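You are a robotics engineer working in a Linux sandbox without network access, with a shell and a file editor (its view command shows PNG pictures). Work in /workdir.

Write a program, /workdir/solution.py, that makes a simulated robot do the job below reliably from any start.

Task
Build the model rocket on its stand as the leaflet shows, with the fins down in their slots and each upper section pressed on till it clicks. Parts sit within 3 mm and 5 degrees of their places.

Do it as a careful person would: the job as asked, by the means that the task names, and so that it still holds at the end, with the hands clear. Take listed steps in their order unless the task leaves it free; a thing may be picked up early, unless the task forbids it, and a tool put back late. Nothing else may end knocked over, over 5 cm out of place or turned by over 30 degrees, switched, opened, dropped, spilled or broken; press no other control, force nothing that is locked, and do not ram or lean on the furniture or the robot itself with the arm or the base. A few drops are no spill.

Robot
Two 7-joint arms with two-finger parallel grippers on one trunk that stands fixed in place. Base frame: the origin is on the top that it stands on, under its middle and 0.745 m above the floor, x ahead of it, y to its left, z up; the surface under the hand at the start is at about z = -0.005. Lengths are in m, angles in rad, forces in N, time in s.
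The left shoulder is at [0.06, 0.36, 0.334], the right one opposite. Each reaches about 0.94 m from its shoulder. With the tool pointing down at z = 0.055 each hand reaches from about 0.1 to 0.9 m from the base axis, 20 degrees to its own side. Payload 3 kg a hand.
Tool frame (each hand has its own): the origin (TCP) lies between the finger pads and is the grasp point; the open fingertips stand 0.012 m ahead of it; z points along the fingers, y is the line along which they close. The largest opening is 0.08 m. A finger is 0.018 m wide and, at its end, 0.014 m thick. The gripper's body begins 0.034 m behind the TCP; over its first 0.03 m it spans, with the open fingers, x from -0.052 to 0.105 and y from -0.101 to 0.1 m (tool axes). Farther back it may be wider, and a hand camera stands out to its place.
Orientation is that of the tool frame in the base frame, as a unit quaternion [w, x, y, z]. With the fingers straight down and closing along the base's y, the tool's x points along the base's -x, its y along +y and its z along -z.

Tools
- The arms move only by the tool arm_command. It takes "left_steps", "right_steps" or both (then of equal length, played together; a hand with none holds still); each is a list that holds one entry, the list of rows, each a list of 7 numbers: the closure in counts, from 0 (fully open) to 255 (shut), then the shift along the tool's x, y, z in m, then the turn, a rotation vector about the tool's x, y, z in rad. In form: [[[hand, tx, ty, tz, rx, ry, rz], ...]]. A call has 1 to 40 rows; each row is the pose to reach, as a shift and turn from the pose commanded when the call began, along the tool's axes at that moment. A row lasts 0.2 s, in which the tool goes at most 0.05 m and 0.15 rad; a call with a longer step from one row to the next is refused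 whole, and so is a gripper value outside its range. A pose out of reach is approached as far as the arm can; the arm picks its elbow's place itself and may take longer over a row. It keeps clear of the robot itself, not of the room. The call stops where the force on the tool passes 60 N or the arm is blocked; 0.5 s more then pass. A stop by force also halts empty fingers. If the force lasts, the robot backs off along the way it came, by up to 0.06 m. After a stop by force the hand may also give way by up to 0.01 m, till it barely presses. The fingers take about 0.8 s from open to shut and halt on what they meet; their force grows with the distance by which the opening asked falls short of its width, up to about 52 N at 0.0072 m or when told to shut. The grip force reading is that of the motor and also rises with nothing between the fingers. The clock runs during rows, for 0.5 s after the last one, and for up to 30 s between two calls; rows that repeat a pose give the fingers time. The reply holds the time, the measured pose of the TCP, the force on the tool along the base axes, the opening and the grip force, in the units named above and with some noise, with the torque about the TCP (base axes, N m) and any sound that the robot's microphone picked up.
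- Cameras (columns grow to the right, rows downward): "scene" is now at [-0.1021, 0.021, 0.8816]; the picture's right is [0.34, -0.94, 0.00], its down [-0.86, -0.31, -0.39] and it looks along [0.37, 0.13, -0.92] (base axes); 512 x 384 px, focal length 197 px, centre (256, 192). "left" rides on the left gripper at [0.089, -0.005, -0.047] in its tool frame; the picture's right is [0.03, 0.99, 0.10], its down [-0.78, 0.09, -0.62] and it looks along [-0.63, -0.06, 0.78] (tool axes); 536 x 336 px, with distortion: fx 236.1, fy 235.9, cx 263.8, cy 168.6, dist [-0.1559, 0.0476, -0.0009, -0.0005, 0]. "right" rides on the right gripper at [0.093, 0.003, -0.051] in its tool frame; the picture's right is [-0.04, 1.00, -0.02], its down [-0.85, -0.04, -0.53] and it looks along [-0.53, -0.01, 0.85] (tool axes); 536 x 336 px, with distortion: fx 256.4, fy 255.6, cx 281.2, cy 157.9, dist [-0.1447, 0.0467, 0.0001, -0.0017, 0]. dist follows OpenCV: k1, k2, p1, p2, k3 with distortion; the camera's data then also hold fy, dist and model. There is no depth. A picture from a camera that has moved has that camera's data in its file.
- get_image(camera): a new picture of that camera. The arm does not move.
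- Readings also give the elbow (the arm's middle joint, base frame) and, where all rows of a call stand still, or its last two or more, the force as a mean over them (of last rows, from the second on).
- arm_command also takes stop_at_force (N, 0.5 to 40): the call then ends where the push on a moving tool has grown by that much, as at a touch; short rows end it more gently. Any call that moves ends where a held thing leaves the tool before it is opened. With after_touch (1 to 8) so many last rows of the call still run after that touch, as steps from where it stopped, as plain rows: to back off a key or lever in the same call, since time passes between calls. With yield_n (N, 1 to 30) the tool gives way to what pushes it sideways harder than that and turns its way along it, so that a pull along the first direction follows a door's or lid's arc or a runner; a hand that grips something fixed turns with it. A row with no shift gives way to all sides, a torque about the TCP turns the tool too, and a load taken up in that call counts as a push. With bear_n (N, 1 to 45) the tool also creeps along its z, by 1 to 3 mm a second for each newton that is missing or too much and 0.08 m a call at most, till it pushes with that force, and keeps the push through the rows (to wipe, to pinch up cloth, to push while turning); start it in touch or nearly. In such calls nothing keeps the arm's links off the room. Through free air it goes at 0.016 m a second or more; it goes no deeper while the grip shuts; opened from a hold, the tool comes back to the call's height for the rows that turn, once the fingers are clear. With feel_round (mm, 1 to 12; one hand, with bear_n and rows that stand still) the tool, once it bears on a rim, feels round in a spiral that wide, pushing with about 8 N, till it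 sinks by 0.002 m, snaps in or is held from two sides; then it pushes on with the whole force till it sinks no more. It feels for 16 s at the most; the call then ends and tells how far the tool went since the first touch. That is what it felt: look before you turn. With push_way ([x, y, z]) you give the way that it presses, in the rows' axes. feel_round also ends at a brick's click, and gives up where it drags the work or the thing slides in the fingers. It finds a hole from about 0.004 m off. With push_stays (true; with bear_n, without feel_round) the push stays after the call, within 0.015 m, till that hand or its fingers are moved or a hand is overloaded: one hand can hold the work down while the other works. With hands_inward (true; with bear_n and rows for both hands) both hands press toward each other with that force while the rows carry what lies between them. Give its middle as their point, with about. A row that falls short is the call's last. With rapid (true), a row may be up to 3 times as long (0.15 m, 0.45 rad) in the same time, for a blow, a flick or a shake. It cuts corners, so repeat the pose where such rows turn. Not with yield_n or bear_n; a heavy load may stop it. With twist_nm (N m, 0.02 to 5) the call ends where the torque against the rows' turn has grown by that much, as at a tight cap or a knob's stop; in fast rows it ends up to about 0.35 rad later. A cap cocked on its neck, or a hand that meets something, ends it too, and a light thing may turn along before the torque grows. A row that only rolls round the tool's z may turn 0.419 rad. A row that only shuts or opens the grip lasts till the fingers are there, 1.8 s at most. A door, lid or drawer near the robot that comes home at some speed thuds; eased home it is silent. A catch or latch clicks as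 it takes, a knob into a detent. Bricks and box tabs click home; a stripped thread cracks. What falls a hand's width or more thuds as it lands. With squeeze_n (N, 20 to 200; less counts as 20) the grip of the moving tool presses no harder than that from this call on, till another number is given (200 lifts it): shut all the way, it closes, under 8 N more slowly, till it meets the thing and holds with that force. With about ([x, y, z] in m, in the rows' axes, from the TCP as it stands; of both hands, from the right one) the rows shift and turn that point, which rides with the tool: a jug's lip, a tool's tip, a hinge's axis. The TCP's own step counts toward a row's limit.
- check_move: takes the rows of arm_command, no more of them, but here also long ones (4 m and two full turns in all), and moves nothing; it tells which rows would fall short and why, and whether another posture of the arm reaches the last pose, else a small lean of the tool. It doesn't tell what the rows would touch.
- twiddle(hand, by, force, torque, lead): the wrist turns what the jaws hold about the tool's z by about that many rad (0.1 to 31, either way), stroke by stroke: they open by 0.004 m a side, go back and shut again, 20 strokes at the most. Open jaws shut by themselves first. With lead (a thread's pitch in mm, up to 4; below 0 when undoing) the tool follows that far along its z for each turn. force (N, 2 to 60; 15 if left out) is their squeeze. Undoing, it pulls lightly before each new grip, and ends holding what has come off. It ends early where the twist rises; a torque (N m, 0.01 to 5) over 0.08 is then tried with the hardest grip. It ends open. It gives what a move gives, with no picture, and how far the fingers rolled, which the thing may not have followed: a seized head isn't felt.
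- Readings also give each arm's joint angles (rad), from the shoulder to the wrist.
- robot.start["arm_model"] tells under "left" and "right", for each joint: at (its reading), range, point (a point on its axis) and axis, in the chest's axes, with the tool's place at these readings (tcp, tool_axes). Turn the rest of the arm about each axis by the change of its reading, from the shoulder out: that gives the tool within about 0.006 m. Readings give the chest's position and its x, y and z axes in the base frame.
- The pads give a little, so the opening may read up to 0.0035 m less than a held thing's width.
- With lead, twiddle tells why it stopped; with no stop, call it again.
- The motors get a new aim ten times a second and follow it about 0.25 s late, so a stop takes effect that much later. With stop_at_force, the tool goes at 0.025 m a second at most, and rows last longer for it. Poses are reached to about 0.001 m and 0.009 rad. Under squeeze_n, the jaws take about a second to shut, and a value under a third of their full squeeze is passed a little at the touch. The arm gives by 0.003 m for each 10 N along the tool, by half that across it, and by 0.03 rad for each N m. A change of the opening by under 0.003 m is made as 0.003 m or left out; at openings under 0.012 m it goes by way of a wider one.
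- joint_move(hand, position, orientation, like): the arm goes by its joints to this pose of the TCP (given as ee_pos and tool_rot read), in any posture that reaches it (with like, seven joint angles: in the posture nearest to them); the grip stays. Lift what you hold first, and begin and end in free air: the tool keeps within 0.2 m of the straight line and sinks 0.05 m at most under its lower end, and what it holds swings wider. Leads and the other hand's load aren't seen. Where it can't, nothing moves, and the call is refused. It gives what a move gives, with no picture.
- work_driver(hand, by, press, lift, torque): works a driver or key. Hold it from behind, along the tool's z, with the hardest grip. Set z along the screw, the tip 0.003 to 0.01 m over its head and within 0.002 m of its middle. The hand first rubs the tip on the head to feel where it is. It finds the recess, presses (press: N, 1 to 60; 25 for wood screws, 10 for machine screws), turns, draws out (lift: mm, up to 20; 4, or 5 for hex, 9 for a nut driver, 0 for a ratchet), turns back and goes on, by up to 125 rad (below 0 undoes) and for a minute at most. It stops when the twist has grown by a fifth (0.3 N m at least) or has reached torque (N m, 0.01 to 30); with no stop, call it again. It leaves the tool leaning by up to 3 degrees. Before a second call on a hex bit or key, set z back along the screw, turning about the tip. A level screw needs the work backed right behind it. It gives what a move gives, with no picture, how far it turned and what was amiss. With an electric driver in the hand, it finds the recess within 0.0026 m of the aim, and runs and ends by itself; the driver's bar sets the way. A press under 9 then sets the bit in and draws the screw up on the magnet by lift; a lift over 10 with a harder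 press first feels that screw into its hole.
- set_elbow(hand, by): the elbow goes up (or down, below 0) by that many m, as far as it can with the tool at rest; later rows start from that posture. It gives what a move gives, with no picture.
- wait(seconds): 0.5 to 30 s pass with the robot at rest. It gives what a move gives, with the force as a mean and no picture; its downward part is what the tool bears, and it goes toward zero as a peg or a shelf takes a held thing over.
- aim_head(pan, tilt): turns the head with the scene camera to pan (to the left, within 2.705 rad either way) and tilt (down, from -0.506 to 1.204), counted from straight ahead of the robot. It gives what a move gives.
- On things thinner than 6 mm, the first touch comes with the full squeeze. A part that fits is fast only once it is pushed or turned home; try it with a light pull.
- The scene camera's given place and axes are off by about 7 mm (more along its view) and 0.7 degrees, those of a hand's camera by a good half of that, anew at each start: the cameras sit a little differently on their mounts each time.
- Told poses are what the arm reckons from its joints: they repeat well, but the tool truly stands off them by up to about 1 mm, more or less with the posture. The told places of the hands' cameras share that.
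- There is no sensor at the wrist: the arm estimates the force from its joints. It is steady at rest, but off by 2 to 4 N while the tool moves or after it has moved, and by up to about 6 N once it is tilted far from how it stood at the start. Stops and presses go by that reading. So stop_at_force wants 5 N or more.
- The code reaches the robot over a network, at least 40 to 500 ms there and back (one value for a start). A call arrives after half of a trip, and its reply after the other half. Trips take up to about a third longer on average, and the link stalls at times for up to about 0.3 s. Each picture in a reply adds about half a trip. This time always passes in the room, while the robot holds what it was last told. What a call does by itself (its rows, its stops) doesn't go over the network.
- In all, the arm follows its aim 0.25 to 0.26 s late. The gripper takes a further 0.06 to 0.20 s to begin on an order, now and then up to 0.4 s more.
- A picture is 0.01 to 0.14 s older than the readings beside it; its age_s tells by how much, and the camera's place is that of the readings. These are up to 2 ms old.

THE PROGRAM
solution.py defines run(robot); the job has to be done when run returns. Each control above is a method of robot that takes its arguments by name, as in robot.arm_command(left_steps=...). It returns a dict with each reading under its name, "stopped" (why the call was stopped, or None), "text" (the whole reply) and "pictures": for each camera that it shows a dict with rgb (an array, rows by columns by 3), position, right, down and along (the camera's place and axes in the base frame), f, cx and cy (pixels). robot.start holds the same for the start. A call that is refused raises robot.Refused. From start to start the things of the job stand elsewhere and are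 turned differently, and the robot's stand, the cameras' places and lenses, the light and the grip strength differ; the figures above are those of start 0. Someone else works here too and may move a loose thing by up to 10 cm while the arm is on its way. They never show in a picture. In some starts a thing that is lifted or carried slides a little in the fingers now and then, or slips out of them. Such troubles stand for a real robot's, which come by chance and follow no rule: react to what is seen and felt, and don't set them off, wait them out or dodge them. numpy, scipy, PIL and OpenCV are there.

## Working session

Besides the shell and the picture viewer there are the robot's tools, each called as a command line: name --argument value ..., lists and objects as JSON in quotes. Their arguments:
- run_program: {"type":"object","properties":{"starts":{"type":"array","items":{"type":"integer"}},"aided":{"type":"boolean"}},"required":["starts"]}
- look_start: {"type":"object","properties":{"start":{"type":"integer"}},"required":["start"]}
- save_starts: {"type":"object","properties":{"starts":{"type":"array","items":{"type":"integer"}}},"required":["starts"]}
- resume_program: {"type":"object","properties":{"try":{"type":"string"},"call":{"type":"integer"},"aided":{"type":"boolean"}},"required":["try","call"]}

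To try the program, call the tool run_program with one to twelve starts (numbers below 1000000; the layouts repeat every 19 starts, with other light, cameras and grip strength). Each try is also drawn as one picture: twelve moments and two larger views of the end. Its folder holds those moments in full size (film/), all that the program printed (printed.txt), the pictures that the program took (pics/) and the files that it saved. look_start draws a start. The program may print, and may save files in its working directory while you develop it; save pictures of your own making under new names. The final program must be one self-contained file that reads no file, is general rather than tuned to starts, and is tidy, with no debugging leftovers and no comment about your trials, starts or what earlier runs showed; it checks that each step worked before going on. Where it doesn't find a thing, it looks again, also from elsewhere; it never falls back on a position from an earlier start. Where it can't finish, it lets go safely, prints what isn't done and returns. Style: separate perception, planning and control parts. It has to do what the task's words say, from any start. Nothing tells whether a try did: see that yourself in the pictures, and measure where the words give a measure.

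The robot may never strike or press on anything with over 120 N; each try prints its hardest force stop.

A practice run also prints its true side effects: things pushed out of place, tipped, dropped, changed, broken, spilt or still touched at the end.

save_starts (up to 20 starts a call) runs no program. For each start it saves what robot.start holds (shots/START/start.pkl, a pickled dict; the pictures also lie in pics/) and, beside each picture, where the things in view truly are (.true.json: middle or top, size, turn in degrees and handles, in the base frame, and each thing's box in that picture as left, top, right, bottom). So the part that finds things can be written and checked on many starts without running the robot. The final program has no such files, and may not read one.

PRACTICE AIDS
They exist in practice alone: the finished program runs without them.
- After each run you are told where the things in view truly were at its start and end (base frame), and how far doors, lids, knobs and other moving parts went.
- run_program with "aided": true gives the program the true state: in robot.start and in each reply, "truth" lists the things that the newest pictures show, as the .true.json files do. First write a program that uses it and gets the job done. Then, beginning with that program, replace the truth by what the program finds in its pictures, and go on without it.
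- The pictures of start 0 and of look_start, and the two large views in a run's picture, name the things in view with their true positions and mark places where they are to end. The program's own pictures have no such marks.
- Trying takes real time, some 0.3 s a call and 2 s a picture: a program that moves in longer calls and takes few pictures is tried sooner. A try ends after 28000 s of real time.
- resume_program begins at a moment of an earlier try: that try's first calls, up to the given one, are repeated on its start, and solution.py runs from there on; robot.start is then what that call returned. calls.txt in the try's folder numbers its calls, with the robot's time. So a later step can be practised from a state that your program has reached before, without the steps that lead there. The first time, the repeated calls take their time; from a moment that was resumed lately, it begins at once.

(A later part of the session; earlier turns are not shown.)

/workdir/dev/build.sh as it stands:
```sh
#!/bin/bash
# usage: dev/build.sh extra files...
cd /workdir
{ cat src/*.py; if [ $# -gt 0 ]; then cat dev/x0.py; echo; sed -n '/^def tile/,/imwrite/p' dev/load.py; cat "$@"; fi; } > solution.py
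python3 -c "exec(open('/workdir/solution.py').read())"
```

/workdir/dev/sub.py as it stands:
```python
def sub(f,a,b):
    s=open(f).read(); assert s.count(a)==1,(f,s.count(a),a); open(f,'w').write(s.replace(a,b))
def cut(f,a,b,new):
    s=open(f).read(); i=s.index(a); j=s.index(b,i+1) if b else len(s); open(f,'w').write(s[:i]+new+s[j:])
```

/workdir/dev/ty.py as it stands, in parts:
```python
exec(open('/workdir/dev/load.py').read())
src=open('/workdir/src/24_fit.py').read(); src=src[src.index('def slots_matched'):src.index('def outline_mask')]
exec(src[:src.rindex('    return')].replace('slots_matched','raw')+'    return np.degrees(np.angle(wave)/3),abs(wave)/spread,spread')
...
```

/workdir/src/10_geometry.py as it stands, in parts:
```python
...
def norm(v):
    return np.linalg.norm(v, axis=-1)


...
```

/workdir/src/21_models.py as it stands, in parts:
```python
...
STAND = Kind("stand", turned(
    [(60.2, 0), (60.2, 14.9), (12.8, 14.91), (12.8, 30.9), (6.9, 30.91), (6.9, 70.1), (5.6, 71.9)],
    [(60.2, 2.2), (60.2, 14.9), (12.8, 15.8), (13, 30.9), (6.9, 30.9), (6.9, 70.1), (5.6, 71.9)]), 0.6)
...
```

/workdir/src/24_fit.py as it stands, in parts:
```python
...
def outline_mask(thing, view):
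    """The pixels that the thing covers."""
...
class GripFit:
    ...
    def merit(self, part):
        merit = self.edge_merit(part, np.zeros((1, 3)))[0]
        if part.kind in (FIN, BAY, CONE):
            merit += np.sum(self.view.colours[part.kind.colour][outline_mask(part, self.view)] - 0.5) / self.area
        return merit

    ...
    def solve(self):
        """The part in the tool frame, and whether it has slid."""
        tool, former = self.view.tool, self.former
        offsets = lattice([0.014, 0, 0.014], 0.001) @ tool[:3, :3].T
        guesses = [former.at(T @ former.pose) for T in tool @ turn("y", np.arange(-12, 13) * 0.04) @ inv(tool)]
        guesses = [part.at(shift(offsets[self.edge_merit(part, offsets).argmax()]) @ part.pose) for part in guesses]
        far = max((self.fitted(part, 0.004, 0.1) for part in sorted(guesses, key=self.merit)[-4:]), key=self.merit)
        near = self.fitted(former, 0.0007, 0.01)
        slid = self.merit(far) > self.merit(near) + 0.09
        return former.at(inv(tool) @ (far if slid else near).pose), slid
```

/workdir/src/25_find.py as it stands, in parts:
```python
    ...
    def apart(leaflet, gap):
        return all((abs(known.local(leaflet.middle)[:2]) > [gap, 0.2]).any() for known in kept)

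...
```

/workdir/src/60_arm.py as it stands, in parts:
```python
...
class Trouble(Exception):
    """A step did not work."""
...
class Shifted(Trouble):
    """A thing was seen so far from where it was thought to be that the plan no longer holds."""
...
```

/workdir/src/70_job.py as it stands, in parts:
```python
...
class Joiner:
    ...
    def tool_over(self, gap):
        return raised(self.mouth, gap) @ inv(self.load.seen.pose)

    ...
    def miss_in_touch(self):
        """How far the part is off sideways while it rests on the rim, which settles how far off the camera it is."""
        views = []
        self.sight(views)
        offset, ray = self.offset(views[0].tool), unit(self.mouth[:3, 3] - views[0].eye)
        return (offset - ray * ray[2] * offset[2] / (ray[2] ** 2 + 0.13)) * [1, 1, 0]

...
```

```bash
cd /workdir && cat src/70_job.py
```

```text
# ======================================================================================
# CONTROL: joining a held part to the rocket
# ======================================================================================

class Joiner:
    """Brings the part in an arm's hand from above its place down into the rocket."""

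    PECKS = 25
    ENTRY = 0.0065   # a part that sinks that far past the rim of its base has entered

    def __init__(self, body, arm, station):
        self.body, self.scene, self.arm, self.load = body, body.scene, arm, arm.load
        self.kind, self.planned = PARTS[arm.load.name], station.part
        self.depth = JOINTS[self.kind].depth * MM * self.scene.size
        self.base = self.scene.base(self.kind)

    @property
    def mouth(self):
        """The part's pose as it is about to enter."""
        return raised(self.scene.seat(self.kind, self.planned, self.base), self.depth)

    def tool_over(self, gap):
        return raised(self.mouth, gap) @ inv(self.load.seen.pose)

    def offset(self, tool):
        """Where the part's foot is from the mouth, for that pose of the tool."""
        return (tool @ self.load.seen.pose - self.mouth)[:3, 3]

    def sight(self, views):
        """Adds a view and refits the base in all of them; False if they do not show the rocket."""
        views.append(self.body.look(self.arm))
        shown = self.scene.track(STAND.name, views)
        self.base = self.scene.base(self.kind, views)
        return shown

    def line_up(self, sure):
        """Brings the part close over the mouth; sure tells that the rocket has just been seen."""
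        views = []
        for gap in (0.018, 0.005):
            if not self.arm.move(self.tool_over(gap), stop_at_force=8):
                raise Moved(STAND.name)
            shown = self.sight(views)
            glimpse = len(views) == 1 and len(Trace(views[0], self.scene.rocket).points) < 80
            if not (shown or sure or glimpse):
                raise Moved(STAND.name)
            if angle_between(self.mouth[:3, 0], self.planned[:3, 0]) > 0.15:
                raise Shifted(CAN.name)

    def miss_in_touch(self):
        """How far the part is off sideways while it rests on the rim, which settles how far off the camera it is."""
        views = []
        self.sight(views)
        offset, ray = self.offset(views[0].tool), unit(self.mouth[:3, 3] - views[0].eye)
        return (offset - ray * ray[2] * offset[2] / (ray[2] ** 2 + 0.13)) * [1, 1, 0]

    def enter(self):
        """Lowers the part gently; where it lands on the rim, lifts it and tries the next likeliest spot."""
        arm, play = self.arm, (0.4 if self.kind is FIN else 1.4) * MM
        spots = lattice([4 * play, 4 * play, 0], play / 3)
        belief = (1 + (norm(spots) / play) ** 2) ** -2.0
        target, goal = spots[0], self.tool_over(0)
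        for _ in range(self.PECKS):
            arm.move(raised(goal, 0.003))
            arm.move(raised(goal, -self.ENTRY), speed=0.006, stop_at_force=6 if self.kind is FIN else 11)
            if self.offset(arm.tool)[2] < -0.6 * self.ENTRY:
                return
            miss = self.miss_in_touch()
            belief *= 1 - 0.9 * np.exp(-(norm(spots - miss) / play) ** 4)
            foot = (self.offset(arm.aim) + 0.8 * (target - miss) - target) * [1, 1, 0]
            target = spots[(np.exp(-(cdist(spots, spots) / play) ** 2) @ belief).argmax()]
            goal = shift(foot + target) @ self.tool_over(0)
            arm.move(raised(arm.aim, 0.003))
        raise Trouble(f"{self.load.name} does not go in")

    def lower(self):
        """Guides the part down till it stops."""
        for force in (8, 10, 12):
            way = self.depth + self.offset(self.arm.aim)[2] + 0.008
            if self.arm.move(raised(self.arm.aim, -way), speed=0.01, stop_at_force=force):
                raise Moved(STAND.name)
            if self.depth + self.offset(self.arm.tool)[2] < 0.0035:
                return

    def back_out(self):
        self.arm.move(raised(self.arm.aim, max(HOVER - self.offset(self.arm.aim)[2], 0.01)), speed=0.04)


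def press(arm):
    """Pushes down harder and harder till something clicks; False if the fingers slide before that."""
    clicks = arm.clicks
    for force in (20, 32, 40):
        through = arm.move(raised(arm.aim, -0.005 - force * arm.GIVE), speed=0.006, stop_at_force=force)
        if through or arm.clicks > clicks:
            return arm.clicks > clicks
    touch, resting, done = arm.aim, arm.force[2], False
    for depth in np.arange(5, 20) * MM:
        done = not arm.move(raised(touch, -depth), speed=0.01) or arm.clicks > clicks or arm.force[2] - resting > 48
        if done:
            break
    arm.move(touch, speed=0.03)
    return done


# ======================================================================================
# CONTROL: handling the parts
# ======================================================================================

class Handler:
    """Takes, carries, fits and leaves single parts."""

    def __init__(self, body):
        self.body, self.arms, self.scene, self.planner = body, body.arms, body.scene, body.planner

    def reach(self, name, station):
        """Brings the open hand to the station, keeping the thing in view on the way; returns the arm."""
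        arm, planned = self.arms[station.side], self.scene.things[name]
        arm.grip(station.hold.opening)
        self.body.travel(arm, station.back)
        if not arm.reaches(station.tool):
            raise Trouble(f"the {arm.side} arm does not reach {name}")
        views = []
        for back in (0.035, 0.0):
            views.append(arm.look())
            if not self.scene.track(name, views):
                raise Moved(name)
            now = self.scene.things[name].pose
            goal = (now if planned.kind is FIN else aligned(now, planned.pose)) @ inv(planned.pose) @ station.tool
            if (abs(to_step(inv(station.tool) @ goal)) > [0.008] * 3 + [0.12] * 3).any():
                raise Shifted(name)
            short = max(back, 0.002 * station.hold.by_edges)
            arm.move(*[goal @ shift(0, 0, -way) for way in (back + 0.03, short)], stop_at_force=8)
            if norm((arm.tool - goal)[:3, 3]) > short + 0.003:
                raise Blocked(name)
        if station.hold.by_edges:
            in_the_air = arm.move(raised(arm.aim, -0.013), speed=0.005, stop_at_force=6)
            arm.move(raised(arm.aim, 0.006 if in_the_air else 0.0008))
        return arm

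    def close_on(self, arm, name, hold, part):
        """Shuts the fingers on the part and returns it as their load."""
        arm.grip(0.0)
        if abs(arm.width - hold.width + MM) > 2 * MM + 0.1 * hold.width:
            arm.grip(hold.opening)
            raise Trouble(f"the fingers have not closed on {name}")
        part = between_pads(part.at(inv(arm.tool) @ part.pose), hold)
        return Load(name, hold, part, part)

    def take(self, name, station):
        """Grips the part, lifts it and sees how it lies in the fingers; returns the arm."""
        arm = self.reach(name, station)
        arm.load = self.close_on(arm, name, station.hold, self.scene.things[name])
        del self.scene.things[name]
        arm.move(raised(arm.aim, 0.015), speed=0.03)
        arm.move(raised(arm.aim, HOVER + 0.005))
        self.body.look(arm)
        return arm

    def hand_over(self, giver, berth):
        """Passes a fin that is held by its edges to the other hand, which takes it by its faces."""
        name, taker = giver.load.name, self.arms[other(giver.side)]
        stations = self.planner.exchange(giver.side, name, giver.load.true_hold, berth)
        if stations is None:
            raise Trouble(f"{name} cannot be passed from hand to hand")
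        giving, taking = stations
        self.body.travel(giver, giving.high)
        self.body.look(giver)
        if hands_apart(giver.load.true_hold, taking.hold) < 0.003:
            raise Trouble(f"{name} has slid too far for the other hand")
        giver.move(giving.part @ giver.load.true_hold.pose)
        taker.grip(taking.hold.opening)
        self.body.steer(taker, taking.back)
        if not taker.move(taking.tool, stop_at_force=8):
            self.planner.failures.append(taking)
            raise Trouble(f"the {taker.side} hand does not get to {name}")
        taker.load, giver.load, hold = self.close_on(taker, name, taking.hold, giver.held), None, giver.load.hold
        giver.grip(hold.opening)
        giver.move(giver.aim @ shift(0, 0, -STAND_OFF))
        self.body.look(taker)
        return taker

    def carry(self, arm, berth):
        """Brings the held part over one of the berth's poses and returns that station."""
        load = arm.load
        for _ in range(4):
            station = self.planner.place(arm.side, load.name, load.true_hold, berth, arm.q)
            if station is None:
                break
            self.body.travel(arm, station.high)
            self.body.look(arm)
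            slid = (abs(to_step(load.seen.pose @ station.hold.pose)) > [0.004] * 3 + [0.06] * 3).any()
            if not slid and arm.reaches(station.tool):
                return station
            if not slid:
                self.planner.failures.append(station)
        raise Trouble(f"{load.name} cannot be brought there as it is held")

    def join(self, arm):
        """Fits the held part into the rocket, pressing it on if it is one that clicks, and lets go."""
        kind, clicks, sure = PARTS[arm.load.name], arm.clicks, False
        self.body.rise(arm)
        for last in (False, False, False, True):
            joiner = Joiner(self.body, arm, self.carry(arm, self.planner.berth(kind)))
            try:
                joiner.line_up(sure)
                joiner.enter()
                joiner.lower()
                break
            except Dropped:
                raise
            except Trouble as trouble:
                joiner.back_out()
                if last or not isinstance(trouble, (Moved, Shifted)):
                    raise
                print(f"Looking again: {trouble}.")
                if isinstance(trouble, Moved):
                    self.body.rise(arm)
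                    self.scene.lose(STAND.name)
                    self.body.search(STAND.name)
                    sure = True
        part = arm.held
        if JOINTS[kind].clicks and arm.clicks == clicks:
            press(arm)
        self.let_go(arm, part)

    def put_down(self, arm, berth):
        station = self.carry(arm, Berth(berth.poses @ spin_in(arm.load.seen, arm.load.hold), berth.costs))
        arm.move(raised(station.tool, 0.008), stop_at_force=8)
        arm.move(raised(station.tool, -0.01), speed=0.008, stop_at_force=5)
        self.let_go(arm, arm.held)

    def let_go(self, arm, part):
        """Notes where the part is, opens the fingers and draws the hand back."""
        load = arm.load
        self.scene.note(load.name, part)
        arm.load = None
        arm.grip(load.hold.opening)
        self.body.draw_back(arm)

    def free_hands(self):
        """Gets the hands clear after a failure: a part that one still holds goes onto the table."""
        for arm in sorted(self.arms.values(), key=lambda arm: arm.load is not None):
            if arm.load is None:
                self.body.draw_back(arm)
            else:
                load = arm.load
                self.put_down(arm, self.planner.refuge(load.name, load.seen, load.hold, arm.tool[:3, 3]))

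    def push_home(self, name, station):
        """Pushes down a part that sits too high or has not clicked."""
        arm = self.reach(name, station)
        clicks = arm.clicks
        if station.hold.width:
            arm.grip(0.0)
        arm.move(raised(arm.aim, -0.06), speed=0.01, stop_at_force=12)
        firm = not JOINTS[PARTS[name]].clicks or arm.clicks > clicks or press(arm)
        arm.grip(station.hold.opening)
        if not station.hold.width:
            arm.move(raised(arm.tool, 0.01), speed=0.04)
        self.body.draw_back(arm)
        if not firm:
            raise Trouble(f"the fingers slide on {name}")

    def point(self, station):
        """Brings shut fingers down at the station, onto what may lie under them; returns the arm."""
        arm = self.arms[station.side]
        arm.grip(0.0)
        self.body.travel(arm, station.back)
        if arm.move(station.tool, stop_at_force=6):
            arm.move(raised(arm.aim, -0.008), speed=0.005, stop_at_force=5)
        if norm((arm.tool - station.tool)[:3, 3]) > 0.012:
            raise Trouble("the hand has met something")
        return arm

    def nudge(self, name, station, way):
        """Moves a part along the table: held by its ends, or with shut fingers on it or behind it."""
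        arm = self.reach(name, station) if station.hold.width else self.point(station)
        arm.grip(0.0)
        arm.move(shift(way) @ arm.aim, speed=0.015, stop_at_force=20)
        arm.grip(station.hold.opening)
        self.body.draw_back(arm)

    def turn_can(self, station, angle):
        """Turns the fin can on its pin, with the fins that it has."""
        arm, scene = self.reach(STAND.name, station), self.scene
        self.close_on(arm, CAN.name, station.hold, scene.base(FIN))
        before, axis = arm.tool, shift(scene.rocket.pose[:3, 3])
        turns = turn("z", np.linspace(0, angle, int(abs(angle) / 0.06) + 2)[1:])
        arm.play(axis @ turns @ inv(axis) @ arm.aim, stop_at_force=15)
        turned_by = bearing(arm.tool[:3, 0]) - bearing(before[:3, 0])
        scene.things[STAND.name] = scene.rocket.at(scene.rocket.pose @ turn("z", turned_by))
        arm.grip(station.hold.opening)
        self.body.draw_back(arm)
        if not scene.track(STAND.name, [arm.look()]):
            raise Moved(STAND.name)


# ======================================================================================
# CONTROL: the job
# ======================================================================================

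class Builder:
    """Builds the rocket part by part, in the leaflet's order."""

    STEPS = 26            # the most that are spent on one part
    SEATED = 0.0022       # a part that is seen less high over its place is down
    NEAR = 0.005          # one that is seen higher surely is not

    def __init__(self, robot):
        self.body = Body(robot)
        self.scene, self.planner, self.handler = self.body.scene, self.body.planner, Handler(self.body)
        self.station = None   # where the present step began
        self.pushes = 0       # how often the present part has been pushed home

    def build(self):
        self.body.explore()
        for kind in PARTS.values():
            self.planner.start_afresh()
            self.pushes = 0
            for arm in self.body.arms.values():
                arm.clicks = 0
            if not any(self.guarded(self.step, kind) for _ in range(self.STEPS)):
                raise Stuck(f"the {kind.name} could not be fitted")

    def guarded(self, action, *arguments):
        """Runs the action and takes note of what goes wrong in it."""
        self.station = None
        try:
            return action(*arguments)
        except Trouble as trouble:
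            print(f"Trying again: {trouble}.")
            self.learn_from(trouble)
            return False

    def learn_from(self, trouble):
        scene = self.scene
        if isinstance(trouble, Dropped):
            scene.note(trouble.name, trouble.arm.held)
            trouble.arm.load = None
        elif self.station and not isinstance(trouble, (Moved, Shifted)):
            self.planner.failures.append(self.station)
        if isinstance(trouble, Moved) or isinstance(trouble, (Dropped, Blocked)) and trouble.name != scene.placed:
            scene.lose(trouble.name)

    def step(self, kind):
        """Does the next thing toward fitting a part of that kind; True once it is in the rocket."""
        self.handler.free_hands()
        names = self.scene.loose(kind)
        missing = [name for name in (STAND.name, *names) if name not in self.scene.things]
        if missing:
            self.body.search(missing[0])
            return False
        if self.scene.placed:
            return self.confirm(self.scene.placed)
        stroke = kind is FIN and self.planner.can_turn()
        if stroke:
            self.station = stroke[0]
            self.handler.turn_can(*stroke)
        else:
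            self.bring(names, self.planner.berth(kind))
        return False

    def bring(self, names, berth):
        """Brings one of the parts to the berth, if need be from hand to hand; else to a better spot on the table."""
        planner, handler = self.planner, self.handler
        stations = {planner.pick(name, berth): name for name in names}
        if not any(stations) and names[0] in FINS:
            stations = {planner.visit(name, edge_holds(self.scene.size)): name for name in names}
        self.station = cheapest(stations)
        if self.station:
            arm = handler.take(stations[self.station], self.station)
            return handler.join(handler.hand_over(arm, berth) if self.station.hold.by_edges else arm)
        for name, rest in itertools.product(names, PARTS[names[0]].rests[:2]):
            stopover = planner.stopover(name, rest, berth)
            self.station = stopover and planner.pick(name, stopover)
            if self.station:
                return handler.put_down(handler.take(name, self.station), stopover)
        for name in names:
            self.station, way = planner.nudge(name) or (None, None)
            if self.station:
                handler.nudge(name, self.station, way)
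                return self.scene.lose(name)
        raise Stuck(f"no hand can bring {names[0]} to its place")

    def inspect(self, name):
        """Looks for the part on the rocket; its height over its place."""
        scene, part, views = self.scene, self.scene.things[name], []
        target = part.at(scene.seat(part.kind, part.pose)).middle

        def suits(way):
            outward, sideways = way @ part.pose[:3, :2]
            return way[2] < 0.85 and (part.kind is not FIN or abs(sideways) > 0.35 and outward > -behind)

        for count, behind in ((1, 0.2), (2, 1.0)):
            views += self.body.look_at(target, 0.19, count, suits, views)
            shown = views and scene.track(STAND.name, views)
            found = views and scene.on_rocket(name, views)
            if found:
                scene.things[name] = found
                return (found.pose - scene.seat(part.kind, found.pose, scene.base(part.kind, views)))[2, 3]
        raise Moved(name if shown else STAND.name) if views else Trouble(f"no hand gets a view of {name}")

    def confirm(self, name):
        """Whether a part that was let go is home in the rocket; if it is not, it gets a push.

        A click or two hard pushes prove that for a part that is near its place. A can or fin may also be seen to be."""
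        height, clicks = self.inspect(name), JOINTS[PARTS[name]].clicks
        felt = self.pushes > 1 or clicks and any(arm.clicks for arm in self.body.arms.values())
        if height < self.NEAR and felt or height < self.SEATED and not clicks:
            self.scene.build_in(name)
            return True
        self.station = self.planner.visit(name, pushing_holds(self.scene.things[name]))
        if self.station is None:
            raise Trouble(f"no hand can push {name} home")
        self.handler.push_home(name, self.station)
        self.pushes += 1
        return False

    def withdraw(self):
        self.handler.free_hands()
        for arm in self.body.arms.values():
            self.body.park(arm)
        return True


def run(robot):
    builder = Builder(robot)
    try:
        builder.build()
        print("The rocket is built.")
    except (Trouble, Stuck) as trouble:
        left = [name for name in PARTS if name not in builder.scene.built]
        print(f"Not done: {', '.join(left)} not fitted, as {trouble}.")
    if not any(builder.guarded(builder.withdraw) for _ in range(3)):
        print("Not done: the hands are not clear.")
```

```bash
cd /workdir && cat src/60_arm.py src/64_body.py
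```

```text
# ======================================================================================
# CONTROL: one arm
# ======================================================================================

class Trouble(Exception):
    """A step did not work."""


class Dropped(Trouble):
    """The part has left the hand."""

    def __init__(self, arm):
        super().__init__(f"{arm.load.name} has slipped out of the fingers")
        self.arm, self.name = arm, arm.load.name


class Moved(Trouble):
    """A thing is not where it was last seen."""

    def __init__(self, name):
        super().__init__(f"{name} is not where it was")
        self.name = name


class Shifted(Trouble):
    """A thing was seen so far from where it was thought to be that the plan no longer holds."""

    def __init__(self, name):
        super().__init__(f"{name} lies a little otherwise")


class Blocked(Trouble):
    """The hand has met something that should not be there."""

    def __init__(self, name):
        super().__init__(f"the hand has met something before {name}")
        self.name = name


class Stuck(Exception):
    """The job cannot go on."""


@dataclasses.dataclass
class Load:
    """A part in the hand, given in the tool frame: as it was taken, and as it was last seen."""

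    name: str
    hold: Hold
    taken: Thing
    seen: Thing

    @property
    def true_hold(self):
        return dataclasses.replace(self.hold, pose=inv(self.seen.pose))


class Arm:
    """Moves one arm and its gripper and takes pictures with its camera."""

    FULL_OPENING = 0.08
    MOST_ROWS = 40
    GIVE = 0.33 * MM   # how far the arm gives for each newton, at most

    def __init__(self, robot, side, readings):
        self.robot, self.side, self.readings = robot, side, readings
        self.kin = Kinematics(robot.start, side)
        self.mount = self.told_mount = inv(self.tool) @ told_pose(robot.start["pictures"][side])
        self.aim, self.opening = self.tool, self.FULL_OPENING
        self.load, self.clicks = None, 0

    def reading(self, name):
        return np.array(self.readings[f"{self.side}_{name}"])

    @property
    def tool(self):
        return pose(Rotation.from_quat(np.roll(self.reading("tool_rot"), -1)).as_matrix(),
                    self.reading("ee_pos"))

    @property
    def q(self):
        return self.kin.from_reading(self.reading("joint angles"))

    @property
    def width(self):
        return float(self.reading("width"))

    @property
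    def force(self):
        return self.reading("ft_force")

    def note(self, reply):
        """Takes in a reply's readings and sounds; tells whether the call ran to its end."""
        self.readings.update(reply)
        self.clicks += bool(re.search(r"heard:.*(snap|click)", reply["text"]))
        return not reply["stopped"]

    @property
    def held(self):
        """The part in the hand, in the base frame."""
        return self.load.seen.at(self.tool @ self.load.seen.pose)

    def check_load(self, stopped):
        if self.load and stopped:
            self.rest()
        if self.load and self.width < 0.35 * self.load.hold.width:
            raise Dropped(self)

    def steps(self, poses):
        closure = round(255 * (1 - self.opening / self.FULL_OPENING))
        return {f"{self.side}_steps": [[[closure] + to_step(inv(self.aim) @ T).tolist() for T in poses]]}

    def play(self, poses, **options):
        """Runs through the tool poses, one row each; False if the hand was stopped on the way."""
        for first in range(0, len(poses), self.MOST_ROWS):
            rows = poses[first:first + self.MOST_ROWS]
            through = self.note(self.robot.arm_command(**self.steps(rows), **options))
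            short = "out of reach" in self.readings["text"] and norm((self.tool - rows[-1])[:3, 3]) > 2 * MM
            self.aim = self.tool if short else rows[-1] if through else self.nearest_on([self.aim, *rows])
            self.check_load(not through)
            if short and through:
                raise Trouble(f"the {self.side} arm does not reach that far")
            if not through:
                return False
        return True

    def nearest_on(self, way):
        """The pose on the way at which the robot holds the tool after a stop."""
        poses = np.array([T for A, B in zip(way, way[1:]) for T in between(A, B, 0.1 * MM, 0.005)])
        return poses[norm((poses - self.tool)[:, :3] @ np.diag([0.05] * 3 + [1])).sum(1).argmin()]

    def move(self, *goals, speed=0.1, **options):
        """Goes on straight ways through the goals; False if the hand was stopped."""
        legs = zip((self.aim, *goals), goals)
        return self.play([T for A, B in legs for T in between(A, B, 0.2 * speed, 0.1)], **options)

    def reaches(self, *goals):
        return "fall short" not in self.robot.check_move(**self.steps(goals))["text"]

    def grip(self, opening):
        if opening != self.opening:
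            self.opening = opening
            self.play([self.aim] * 2)

    def hop(self, q):
        """Goes to the posture by the joints; False if the robot refuses that."""
        T = self.kin.tool(q)
        try:
            through = self.note(self.robot.joint_move(
                hand=self.side, position=T[:3, 3].tolist(), like=self.kin.to_reading(q).tolist(),
                orientation=np.roll(Rotation.from_matrix(T[:3, :3]).as_quat(), 1).tolist()))
        except self.robot.Refused:
            return False
        self.aim = T if through else self.tool
        self.check_load(not through)
        if not through:
            raise Trouble(f"the {self.side} arm was stopped on its way")
        return True

    def rest(self, seconds=0.5):
        self.note(self.robot.wait(seconds=seconds))

    def look(self):
        """A view from the hand's camera, taken while the hand stands still."""
        for _ in range(3):
            self.rest()
            picture = self.robot.get_image(camera=self.side)["pictures"][self.side]
            tool = told_pose(picture) @ inv(self.told_mount)
            if (abs(to_step(inv(self.tool) @ tool)) < [0.4 * MM] * 3 + [0.004] * 3).all():
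                break
        self.check_load(False)
        view = View(picture, tool, self.width)
        view.place(tool @ self.mount)
        return view


# ======================================================================================
# CONTROL: getting about and looking round
# ======================================================================================

class Body:
    """Both arms. One works while the other is parked."""

    def __init__(self, robot):
        readings = dict(robot.start)
        self.arms = {side: Arm(robot, side, readings) for side in SIDES}
        self.scene = Scene([arm.kin.shoulder for arm in self.arms.values()])
        self.planner = Planner(self.scene, {side: arm.kin for side, arm in self.arms.items()})

    @property
    def lookers(self):
        """The arms that may go and look: while a hand holds a part, only that one."""
        return [arm for arm in self.arms.values() if arm.load] or list(self.arms.values())

    def space(self, arm, opening=None):
        mate, load = self.arms[other(arm.side)], arm.load and arm.load.seen
        return self.planner.space(arm.side, opening or arm.width, None, load, arm_obstacle(mate.kin, mate.q))

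    def parked(self, arm):
        return norm((arm.tool - arm.kin.tool(self.planner.parking(arm.side)))[:3, 3]) < 0.02

    def park(self, arm):
        if not self.parked(arm):
            self.steer(arm, self.planner.parking(arm.side))

    def travel(self, arm, goal):
        self.park(self.arms[other(arm.side)])
        self.steer(arm, goal)

    def route(self, arm, goal, seed):
        """A way to the posture through the most cautious space that has one, or None."""
        plain, ends = self.space(arm), np.array([arm.q, goal])
        spaces = [self.planner.wary(plain)]
        if arm.load:
            spaces = [self.planner.fenced(space, ends) for space in spaces + [plain]]
        ways = (Router(space, *ends, seed).find(100) for space in spaces if space.clearance(ends).min() > 0.004)
        return next(filter(None, ways), None) or Router(plain, *ends, seed).find(400)

    def steer(self, arm, goal):
        """Brings the arm to a posture through free space, with a new way whenever it strays."""
        longest = 4.0
        for attempt in range(6):
            way = self.route(arm, goal, attempt)
            if way is None:
                break
            for q in [q for a, b in zip(way, way[1:]) for q in hops(arm.kin, a, b, longest)]:
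                length = abs(arm.q - q).max()
                if not arm.hop(q) or abs(arm.q - q).max() > 0.4:
                    longest = max(0.6 * length, 0.2)
                    break
            if abs(arm.aim - arm.kin.tool(goal)).max() < MM:
                return
        raise Trouble(f"the {arm.side} arm finds no way")

    def free_run(self, arm, way):
        """Poses along a straight way from the hand, and their postures, as far as that gets no tighter."""
        space = self.space(arm)
        tools = np.array(between(arm.aim, shift(way) @ arm.aim, 0.015, 1))
        postures = space.run(arm.q, tools, min(space.clearance(arm.q[None])[0] - MM, 2 * MM), 0.05)
        return tools[:len(postures)], postures

    def draw_back(self, arm):
        """Moves a hand that is close to something back along its fingers."""
        tools = self.free_run(arm, -STAND_OFF * arm.aim[:3, 2])[0]
        if len(tools) and self.space(arm).clearance(arm.q[None])[0] < Router.ROOM:
            arm.move(tools[-1], speed=0.06)

    def rise(self, arm):
        """Lifts the hand out of the room that the rocket may take, if it can."""
        tools, postures = self.free_run(arm, 0.27 * UP)
        clear = self.planner.wary(self.space(arm)).clearance(np.vstack([arm.q, postures])) > 0.008
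        if clear.argmax() > 0 and arm.reaches(tools[clear.argmax() - 1]):
            arm.move(tools[clear.argmax() - 1], speed=0.2)

    def ranked(self, arm, postures):
        """The free ones of the postures as (cost, arm, posture); the nearer and freer, the cheaper."""
        room = self.space(arm, not arm.load and arm.FULL_OPENING).clearance(postures)
        costs = norm(postures - arm.q) + 2 * self.parked(arm) + 10 * shortfall(room, 0.04)
        costs += 4 * shortfall(arm.kin.slack(postures), 0.6) + 0.3 * np.sum(postures[:, [2, 4]] ** 2, 1)
        return [(costs[i], arm, postures[i]) for i in np.flatnonzero(room > 0.015)]

    def look_from(self, choices):
        """A view from one of the cheapest of the ranked postures, in a list; empty if none is reached."""
        for _, arm, q in sorted(choices, key=lambda choice: choice[0])[:15:5]:
            try:
                self.travel(arm, q)
                arm.grip(0.0 if arm.load else arm.FULL_OPENING)
                return [self.look(arm)]
            except Dropped:
                raise
            except Trouble as trouble:
                print(f"Trying another viewpoint: {trouble}.")
        return []

    def look(self, arm):
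        """A view from the arm's camera. A held part is refitted in it, and hides what is behind."""
        view, load = arm.look(), arm.load
        if load:
            load.seen, slid = GripFit(load.taken, view, self.scene.others()).solve()
            load.taken = load.seen if slid else load.taken
            view.screens.append(load.seen.at(view.tool @ load.seen.pose))
        return view

    def look_at(self, target, distance, count=3, suits=lambda way: True, earlier=()):
        """Up to that many views of the target, from other sides than each other and the earlier ones."""
        views = []

        def fresh(way):
            return suits(way) and all(angle_between(way, view.eye - target) > 0.65 for view in (*earlier, *views))

        for far in (1, 1, 1, 1.3, 1.6, 2)[3 - count:]:
            if len(views) < count:
                views += self.look_from([choice for arm in self.lookers for choice in self.ranked(
                    arm, self.planner.lookouts(arm.side, arm.mount, target, distance * far, fresh, arm.load))])
        return views

    def overview(self, arm):
        """Views of the arm's half of the table from high above."""
        return [view for postures in self.planner.survey_postures(arm.side, arm.mount)
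                for view in self.look_from(self.ranked(arm, postures))]

    def explore(self):
        """Calibrates the hands' cameras and finds the kit and what stands round it."""
        scene, views = self.scene, {}
        for side, arm in self.arms.items():
            arm.move(raised(arm.aim, max(0.01, 0.47 - arm.aim[2, 3])), speed=0.2)
            views[side] = [arm.look()]
        for side, arm in self.arms.items():
            views[side] += self.overview(arm)
            arm.mount = calibrate_mount(views[side])
            for view in views[side]:
                view.place(view.tool @ arm.mount)
        views = sum(views.values(), [])
        scene.leaflets = find_leaflets(scene.floor, views)
        scene.survey(views, KIT)
        scene.clutter = find_clutter(scene.floor, views, scene.others())
        for _ in range(3):
            self.search(STAND.name)
            views = self.stereo_views(scene.rocket.middle)
            if views and scene.track(STAND.name, views):
                return scene.gauge(views) if len(views) > 1 else None
            scene.lose(STAND.name)
        raise Stuck("the stand cannot be made out")

    def stereo_views(self, target):
        """A view of the target and more from either side with the hand not turned: they give true sizes."""
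        views = self.look_at(target, 0.19, 1)
        arm = min(self.arms.values(), key=self.parked)
        for aside in (shift(0, 0.09, 0), shift(0, -0.09, 0), shift(0.08, 0, 0), shift(-0.08, 0, 0)):
            if 0 < len(views) < 3:
                views += self.look_from(self.ranked(arm, arm.kin.postures(views[0].tool @ aside[None], 60, 0.15)[0]))
        return views

    def search(self, name):
        """Looks for a missing thing: where it was last seen, then all over the table, then into its corners."""
        scene = self.scene
        hint = scene.lost.get(name) or name in FINS and scene.things.get(HOLDER.name)
        names = scene.loose(FIN) if name in FINS else [name]
        if name not in scene.things and hint:
            self.search_round(names, hint.middle)
        if name not in scene.things:
            scene.survey([view for arm in self.lookers for view in self.overview(arm)], names)
            if name in scene.things:
                scene.lose(name)
                self.search_round(names, scene.lost[name].middle)
        for spot in itertools.product((0.35, 0.1), (0, 0.2, -0.2, 0.5, -0.5)):
            if name not in scene.things:
                self.search_round(names, np.array(spot))
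        if name not in scene.things:
            raise Stuck(f"{name} is nowhere to be seen")

    def search_round(self, names, spot):
        """Looks round a spot from three sides. The stand is so large that one may do."""
        views, area = [], around(spot, 0.2)
        for count in (1, 2) if STAND.name in names else (3,):
            views += self.look_at(np.r_[spot[:2], self.scene.floor + 0.02], 0.33, count, earlier=views)
            if views:
                self.scene.survey(views, names + self.scene.recheck(views, area), area)
            if all(name in self.scene.things for name in names):
                return
```

```bash
cd /workdir && export OMP_NUM_THREADS=1 OPENBLAS_NUM_THREADS=1 && cp -r src old/src_027 && python3 - <<'E'
import sys; sys.path.insert(0,'dev')
from sub import sub
sub('src/24_fit.py','''        slid = self.merit(far) > self.merit(near) + 0.09
''','''        apart = ndimage.binary_erosion(outline_mask(far, self.view) ^ outline_mask(near, self.view), np.ones((3, 3)))
        slid = self.merit(far) > self.merit(near) + 0.09 and apart.sum() > 15
''')
sub('src/70_job.py','''    PECKS = 25
''','''    PECKS = 20
''')
sub('src/70_job.py','''        target, goal = spots[0], self.tool_over(0)
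''','''        target, goal, mouth = spots[0], self.tool_over(0), self.mouth
''')
sub('src/70_job.py','''            miss = self.miss_in_touch()
''','''            miss = self.miss_in_touch()
            if norm((self.mouth - mouth)[:2, 3]) > 0.003:
                raise Shifted(STAND.name)
''')
E
cat src/00_head.py; cat dev/tg.sh
```

```text
"""Builds the model rocket on its stand."""

import collections
import copy
import dataclasses
import functools
import itertools
import re

import cv2
import numpy as np
from scipy.spatial import ConvexHull
from scipy.spatial.distance import cdist
from scipy.spatial.transform import Rotation

#!/bin/bash
dev/two.sh dev/tg.py "$@"; python3 -c "
import pickle,numpy as np
a,b=(pickle.load(open('/tmp/tg%d.pkl'%i,'rb')) for i in (0,1))
for k in sorted(a):
    x=np.array(a[k]+b[k]); print(k,len(x),'median',np.median(x,0).round(1),'bad',((x[:,0]>2)|(x[:,1]>3)).sum(),'very',((x[:,0]>4)|(x[:,1]>6)).sum())"
```

```bash
cd /workdir && export OMP_NUM_THREADS=1 OPENBLAS_NUM_THREADS=1 && python3 - <<'E'
import sys; sys.path.insert(0,'dev')
from sub import sub
sub('src/24_fit.py','''        apart = ndimage.binary_erosion(outline_mask(far, self.view) ^ outline_mask(near, self.view), np.ones((3, 3)))
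        slid = self.merit(far) > self.merit(near) + 0.09 and apart.sum() > 15
''','''        apart = cv2.erode(np.uint8(outline_mask(far, self.view) ^ outline_mask(near, self.view)), np.ones((3, 3)))
        slid = self.merit(far) > self.merit(near) + 0.09 and apart.sum() > 15
''')
sub('src/70_job.py','''                raise Shifted(STAND.name)
''','''                raise Trouble(f"{self.load.name} drags the stand")
''')
E
dev/build.sh dev/trace.py && time dev/tg.sh 2 | tail -8
```

```text
('real', 'fin can') 61 median [0. 0.] bad 0 very 0
('real', 'nose cone') 40 median [0.1 0. ] bad 0 very 0
('real', 'payload bay') 43 median [0. 0.] bad 3 very 1
('slid', 'body tube') 51 median [0.1 0.1] bad 2 very 1
('slid', 'fin') 246 median [0.7 0.5] bad 46 very 5
('slid', 'fin can') 61 median [0.1 0.1] bad 2 very 2
('slid', 'nose cone') 40 median [0.7 0.7] bad 11 very 5
('slid', 'payload bay') 43 median [0.6 0.6] bad 12 very 3
real	2m30.619s
user	4m36.431s
sys	0m2.373s
```

```bash
cd /workdir && cat dev/tg.py dev/two.sh; cat dev/sl.sh; cat dev/trace.py
```

```text
# GripFit replay: real records, and the same with a made-up slide
exec(open('/workdir/dev/load.py').read())
for a in sys.argv[3:]: exec(open(a).read())
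half,every=int(sys.argv[1]),int(sys.argv[2])
SPECIAL={('021_start33',112):'a',('022_start35',49):'b',('022_start35',75):'b',('022_start35',77):73,('022_start35',79):73,('020_start27',25):'b',('020_start25',35):'b',('020_start25',63):'b',('022_start50',67):'b',('021_start29',10):'b',
 ('018_start6',49):'a',('020_start27',31):'a',('020_start27',30):'a',('022_start34',55):'a'}
stat=collections.defaultdict(list)
for f in sorted(glob.glob('runs/02*/log.pkl')+glob.glob('runs/01[89]*/log.pkl'))[half::2]:
    R=Run(f.split('/')[1]); rng=np.random.default_rng(1); n=0; ref=None; dirty=False; lastk=None
    for i,e in enumerate(R.log):
        if e['what']=='on_rocket' or e['what']=='survey': dirty=False
        if e['what']!='in_hand': continue
        a,b=und(e['after']),und(e['before']); s=to_step(a.pose@inv(b.pose)); dirty|=abs(s[4])>.02 or norm(s[:3])>.0018
        sp=SPECIAL.get((R.name,i)); n+=1; d=rng.normal(size=3)*[.004,.004,.05]*rng.choice([1,1,2]); d=d.clip([-.012,-.012,-.35],[.012,.012,.35])
        if not sp and (dirty or n%every) or os.environ.get('K') and a.kind.name[-3:] not in os.environ['K']: continue
        if isinstance(sp,int): a=b=und(R.log[sp]['after'])
        ref=b if sp=='b' else a; v=R.views(i)[0]; o=R.scene(i).others()
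        for mode,former in (('real',b),('slid',ref.at(from_step(np.array([d[0],0,d[1],0,d[2],0]))@ref.pose))):
            G=GripFit(former,v,o); got,slid=G.solve(); dp=norm((got.pose-ref.pose)[:3,3])*1000; da=np.degrees(abs(to_step(got.pose@inv(ref.pose))[4]))
            stat[mode,a.kind.name].append((dp,da))
            if mode=='real' and (sp or dp>2 or da>3) or os.environ.get('V') and (dp>3 or da>4.5): print(R.name,i,a.kind.name,mode,sp or '','%.1f mm %.1f deg'%(dp,da),slid,(d*[1000,1000,57]).round(0) if mode=='slid' else '','merit got %.2f ref %.2f'%tuple(G.merit(t.at(v.tool@t.pose)) for t in (got,ref)))
pickle.dump(stat,open('/tmp/tg%d.pkl'%half,'wb'))
#!/bin/bash
export OMP_NUM_THREADS=1 OPENBLAS_NUM_THREADS=1; s=$1; shift
python $s 0 "$@" > /tmp/b0 2>&1 & python $s 1 "$@" > /tmp/b1 2>&1; wait; cat /tmp/b0 /tmp/b1 | sort | uniq -c | cut -c5-260
#!/bin/bash
# sl.sh RUN t0 t1 [all]
sed "s/'stops so far: [0-9]*, the hardest at [0-9]* N'//" /workdir/runs/$1/say.txt | grep -v "STEP\|entered\|lowered\|reply [0-9]* \[\]" | awk -v a=$2 -v b=$3 -v all=$4 '$1>=a && $1<=b && (all || (!/track .* True/ && !(/in_hand/ && !/SLID/) && !/stop \{.speed/))' | cut -c1-${W:-170}
# development-only logging
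import traceback
TILES=[]; EVENTS=[]; NOW={'t':0,'n':0,'log':0,'views':0,'sheets':0}
_print=print
def say(*a):
    with open('say.txt','a') as f: _print('%6.1f'%NOW.get('t',0),*a,file=f)
def print(*a): EVENTS.append('%.0f '%NOW.get('t',0)+' '.join(map(str,a))); say('>>>',*a)
def wrapm(cls,name):
    def deco(f):
        old=getattr(cls,name); setattr(cls,name,lambda self,*a,**k: f(old,self,*a,**k))
    return deco
def store(kind,item):
    with open('log.pkl','ab') as f: pickle.dump((kind,item),f)
def mmv(v): return (np.asarray(v)*1000).round(1).tolist()
def dump(t): return (t.kind.name,t.pose,t.size)+(([(m.kind.name,m.pose) for m in t.members[1:]],) if len(t.members)>1 else ())
def flush_tiles():
    if TILES: sheet(TILES,6,'fit%d.jpg'%NOW['sheets']); NOW['sheets']+=1; TILES.clear()
def addtile(th,views,others,label):
    for v in views[-1:]:
        p=Trace(v,th,others).pixels; c=v.project(th.corners).clip([0,0],v.size)
        im=tile(v,p[::2],(c.min(0)+c.max(0))/2,int(np.ptp(c,axis=0).max()+50),300,.7)
        cv2.putText(im,'%d %s'%(NOW['log'],label),(2,14),0,.45,(255,255,0),1); TILES.append(im)
    if len(TILES)>=24: flush_tiles()
def record(what,scene,name,views,before,after,**more):
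    store('log',dict(what=what,name=name,views=[v.number for v in views],screens=[[dump(t) for t in v.screens[1:]] for v in views],before=before and dump(before),after=after and dump(after),things={n:dump(t) for n,t in scene.things.items()},lost={n:dump(t) for n,t in scene.lost.items()},built=list(scene.built),floor=scene.floor,size=scene.size,leaflets=[dump(t) for t in scene.leaflets],clutter=[(t.kind.shape.corners,t.pose) for t in scene.clutter],t=NOW['t'],**more)); NOW['log']+=1
@wrapm(Body,'__init__')
def _(old,self,robot):
    old(self,robot); NOW['body']=self
@wrapm(Arm,'note')
def _(old,self,r):
    NOW['t']=r['time_s']; NOW['n']+=1; out=old(self,r); NOW['grip']=max(NOW.get('grip',0),self.load and float(self.reading('grasp_force')) or 0)
    x=[l[:200] for l in extra(r) if 'changed by as much' not in l and 'stops so far' not in l and not l.startswith('truth')]
    if x: say('   reply',NOW['n'],x)
    if any('heard' in l and 'snap' not in l for l in x): EVENTS.append('%.0f %s'%(NOW['t'],[l for l in x if 'heard' in l]))
    return out
@wrapm(Arm,'reaches')
def _(old,self,*g):
    NOW['n']+=1; t=self.robot.check_move(**self.steps(g))['text']
    if 'fall short' in t: say('   check',t[:250])
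    return 'fall short' not in t
@wrapm(Arm,'hop')
def _(old,self,q):
    q0=self.q; jm=self.robot.joint_move
    class R:
        Refused=self.robot.Refused
        def joint_move(**k):
            try: return jm(**k)
            except R.Refused as e: say('   why',str(e)[:300]); raise
        wait=self.robot.wait
    robot,self.robot=self.robot,R
    try: out=old(self,q)
    finally: self.robot=robot
    store('hops',(self.side,q0,q,self.q,out,NOW['t'],NOW['body'].arms[other(self.side)].q))
    if not out: say('   REFUSED hop',self.side,self.q,q); EVENTS.append('%.0f refused'%NOW['t'])
    elif abs(self.q-q).max()>.3: say('   hop dev',self.side,self.q,q)
    return out
@wrapm(Arm,'look')
def _(old,self):
    real=self.robot; got={}
    class R:
        wait=real.wait
        def get_image(**k): got.update(real.get_image(**k)); NOW['n']+=1; return got
    self.robot=R
    try: v=old(self)
    finally: self.robot=real
    v.number=NOW['views']; NOW['views']+=1
    store('views',dict(pic=dict(v.picture,rgb=cv2.imencode('.png',v.rgb)[1]),tool=v.tool,pose=v.pose,opening=v.opening,truth=got.get('truth'),t=NOW['t'],side=self.side))
    for t in got.get('truth') or []:
        if t['name']=='rocket stand':
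            if 'stand' in NOW and norm(np.subtract(t['centre'],NOW['stand']))>.002: say('   TRUE stand moved',NOW['stand'],t['centre']); EVENTS.append('%.0f TRUE stand moved %s'%(NOW['t'],mmv(np.subtract(t['centre'],NOW['stand']))))
            NOW['stand']=t['centre']
    return v
@wrapm(Scene,'track')
def _(old,self,name,views):
    b=self.things[name]; out=old(self,name,views); a=self.things[name]; o=self.others(name)
    say('track',NOW['log'],name,out,mmv(a.middle-b.middle),np.degrees(to_step(a.pose@inv(b.pose))[3:]).round(1).tolist(),'clar %.2f'%clarity(a,views,o),'pts',[len(Trace(v,a,o).points) for v in views])
    addtile(a,views,o,'track '+name); record('track',self,name,views,b,a); return out
@wrapm(Scene,'gauge')
def _(old,self,views):
    b=(self.floor,self.size); t=self.things['stand']; old(self,views); say('gauge',np.round(b,4),'->','%.4f %.4f'%(self.floor,self.size),self.things['stand'].middle); record('gauge',self,'stand',views,t,self.things['stand'])
@wrapm(Scene,'survey')
def _(old,self,views,names,*a):
    b=set(self.things); record('survey',self,None,views,None,None,names=list(names),area=a,poses=[v.pose for v in views]); old(self,views,names,*a); say('survey',NOW['log']-1,len(views),{n:t.middle.round(3).tolist() for n,t in self.things.items() if n not in b},'missing',[n for n in names if n not in self.things])
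@wrapm(Scene,'on_rocket')
def _(old,self,name,views):
    out=old(self,name,views); o=self.others(name,'stand')
    say('on_rocket',NOW['log'],name,out and ('like %.2f'%likeness(out,views,o+self.rocket.members*(out.kind is FIN),100),mmv((out.pose-self.seat(out.kind,out.pose,self.base(out.kind,views)))[:3,3])))
    addtile(out if out else self.things[name],views,o,'seat '+name); record('on_rocket',self,name,views,None,out); return out
@wrapm(GripFit,'solve')
def _(old,self):
    a,slid=old(self); view=self.view; w=a.at(view.tool@a.pose); o=self.others; part=self.former.at(inv(view.tool)@self.former.pose)
    say('in_hand',NOW['log'],part.kind.name,'SLID' if slid else '',mmv((a.pose-part.pose)[:3,3]),np.degrees(to_step(a.pose@inv(part.pose))[3:]).round(1).tolist(),'clar %.2f'%clarity(w,[view],o),'w',view.opening)
    if slid and (abs(to_step(a.pose@inv(part.pose)))>[.003]*3+[.05]*3).any(): EVENTS.append('%.0f slid %s %s'%(NOW['t'],part.kind.name,mmv(to_step(a.pose@inv(part.pose))[[0,2,4]])))
    addtile(w,[view],o,'hand'); record('in_hand',NOW['body'].scene,part.kind.name,[view],part,a); return a,slid
@wrapm(Builder,'step')
def _(old,self,kind,*a):
    say('=== STEP call',NOW['n'],kind.name); return old(self,kind,*a)
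@wrapm(Handler,'reach')
def _(old,self,name,s):
    say('--- reach call',NOW['n'],name,s.side,'lean %.0f hold %.1f cost %.1f'%(np.degrees(np.arctan2(-s.hold.pose[0,2],-s.hold.pose[2,2])),s.hold.cost,s.cost),'edges' if s.hold.by_edges else ''); return old(self,name,s)
for _n in ('put_down','hand_over','push_home','turn_can','nudge'):
    @wrapm(Handler,_n)
    def _(old,self,*a):
        say('---',old.__name__,'call',NOW['n']); EVENTS.append('%.0f %s'%(NOW['t'],old.__name__)); return old(self,*a)
@wrapm(Joiner,'miss_in_touch')
def _(old,self):
    b=self.offset(self.arm.tool); m=old(self); NOW['pecks']=NOW.get('pecks',0)+1; say('  peck',mmv(b),'seen',mmv(self.offset(self.arm.tool)),'miss',mmv(m@self.mouth[:3,:3])); return m
@wrapm(Joiner,'enter')
def _(old,self):
    NOW['pecks']=0
    try: old(self); say('  entered',mmv(self.offset(self.arm.tool)@self.mouth[:3,:3]))
    finally: NOW.setdefault('P',[]).append(NOW['pecks'])
@wrapm(Joiner,'lower')
def _(old,self):
    old(self); say('  lowered',mmv(self.offset(self.arm.tool)+UP*self.depth))
@wrapm(Arm,'move')
def _(old,self,*g,**k):
    out=old(self,*g,**k)
    if not out and k.get('stop_at_force') not in (6,11): say('   stop',k,mmv((self.tool-g[-1])[:3,3]),self.force)
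    return out
_run=run
def run(robot):
    t=time.process_time()
    try: _run(robot)
    except Exception: EVENTS.append(traceback.format_exc()[-900:]); say(traceback.format_exc())
    flush_tiles()
    import resource
    _print('t %.0f cpu %.0f calls %d pics %d pecks %s grip %.0f'%(NOW['t'],time.process_time()-t,NOW['n'],NOW['views'],NOW.get('P'),NOW.get('grip',0))); _print('\n'.join(EVENTS if len(EVENTS)<16 else EVENTS[:11]+['...']+EVENTS[-4:]))
```

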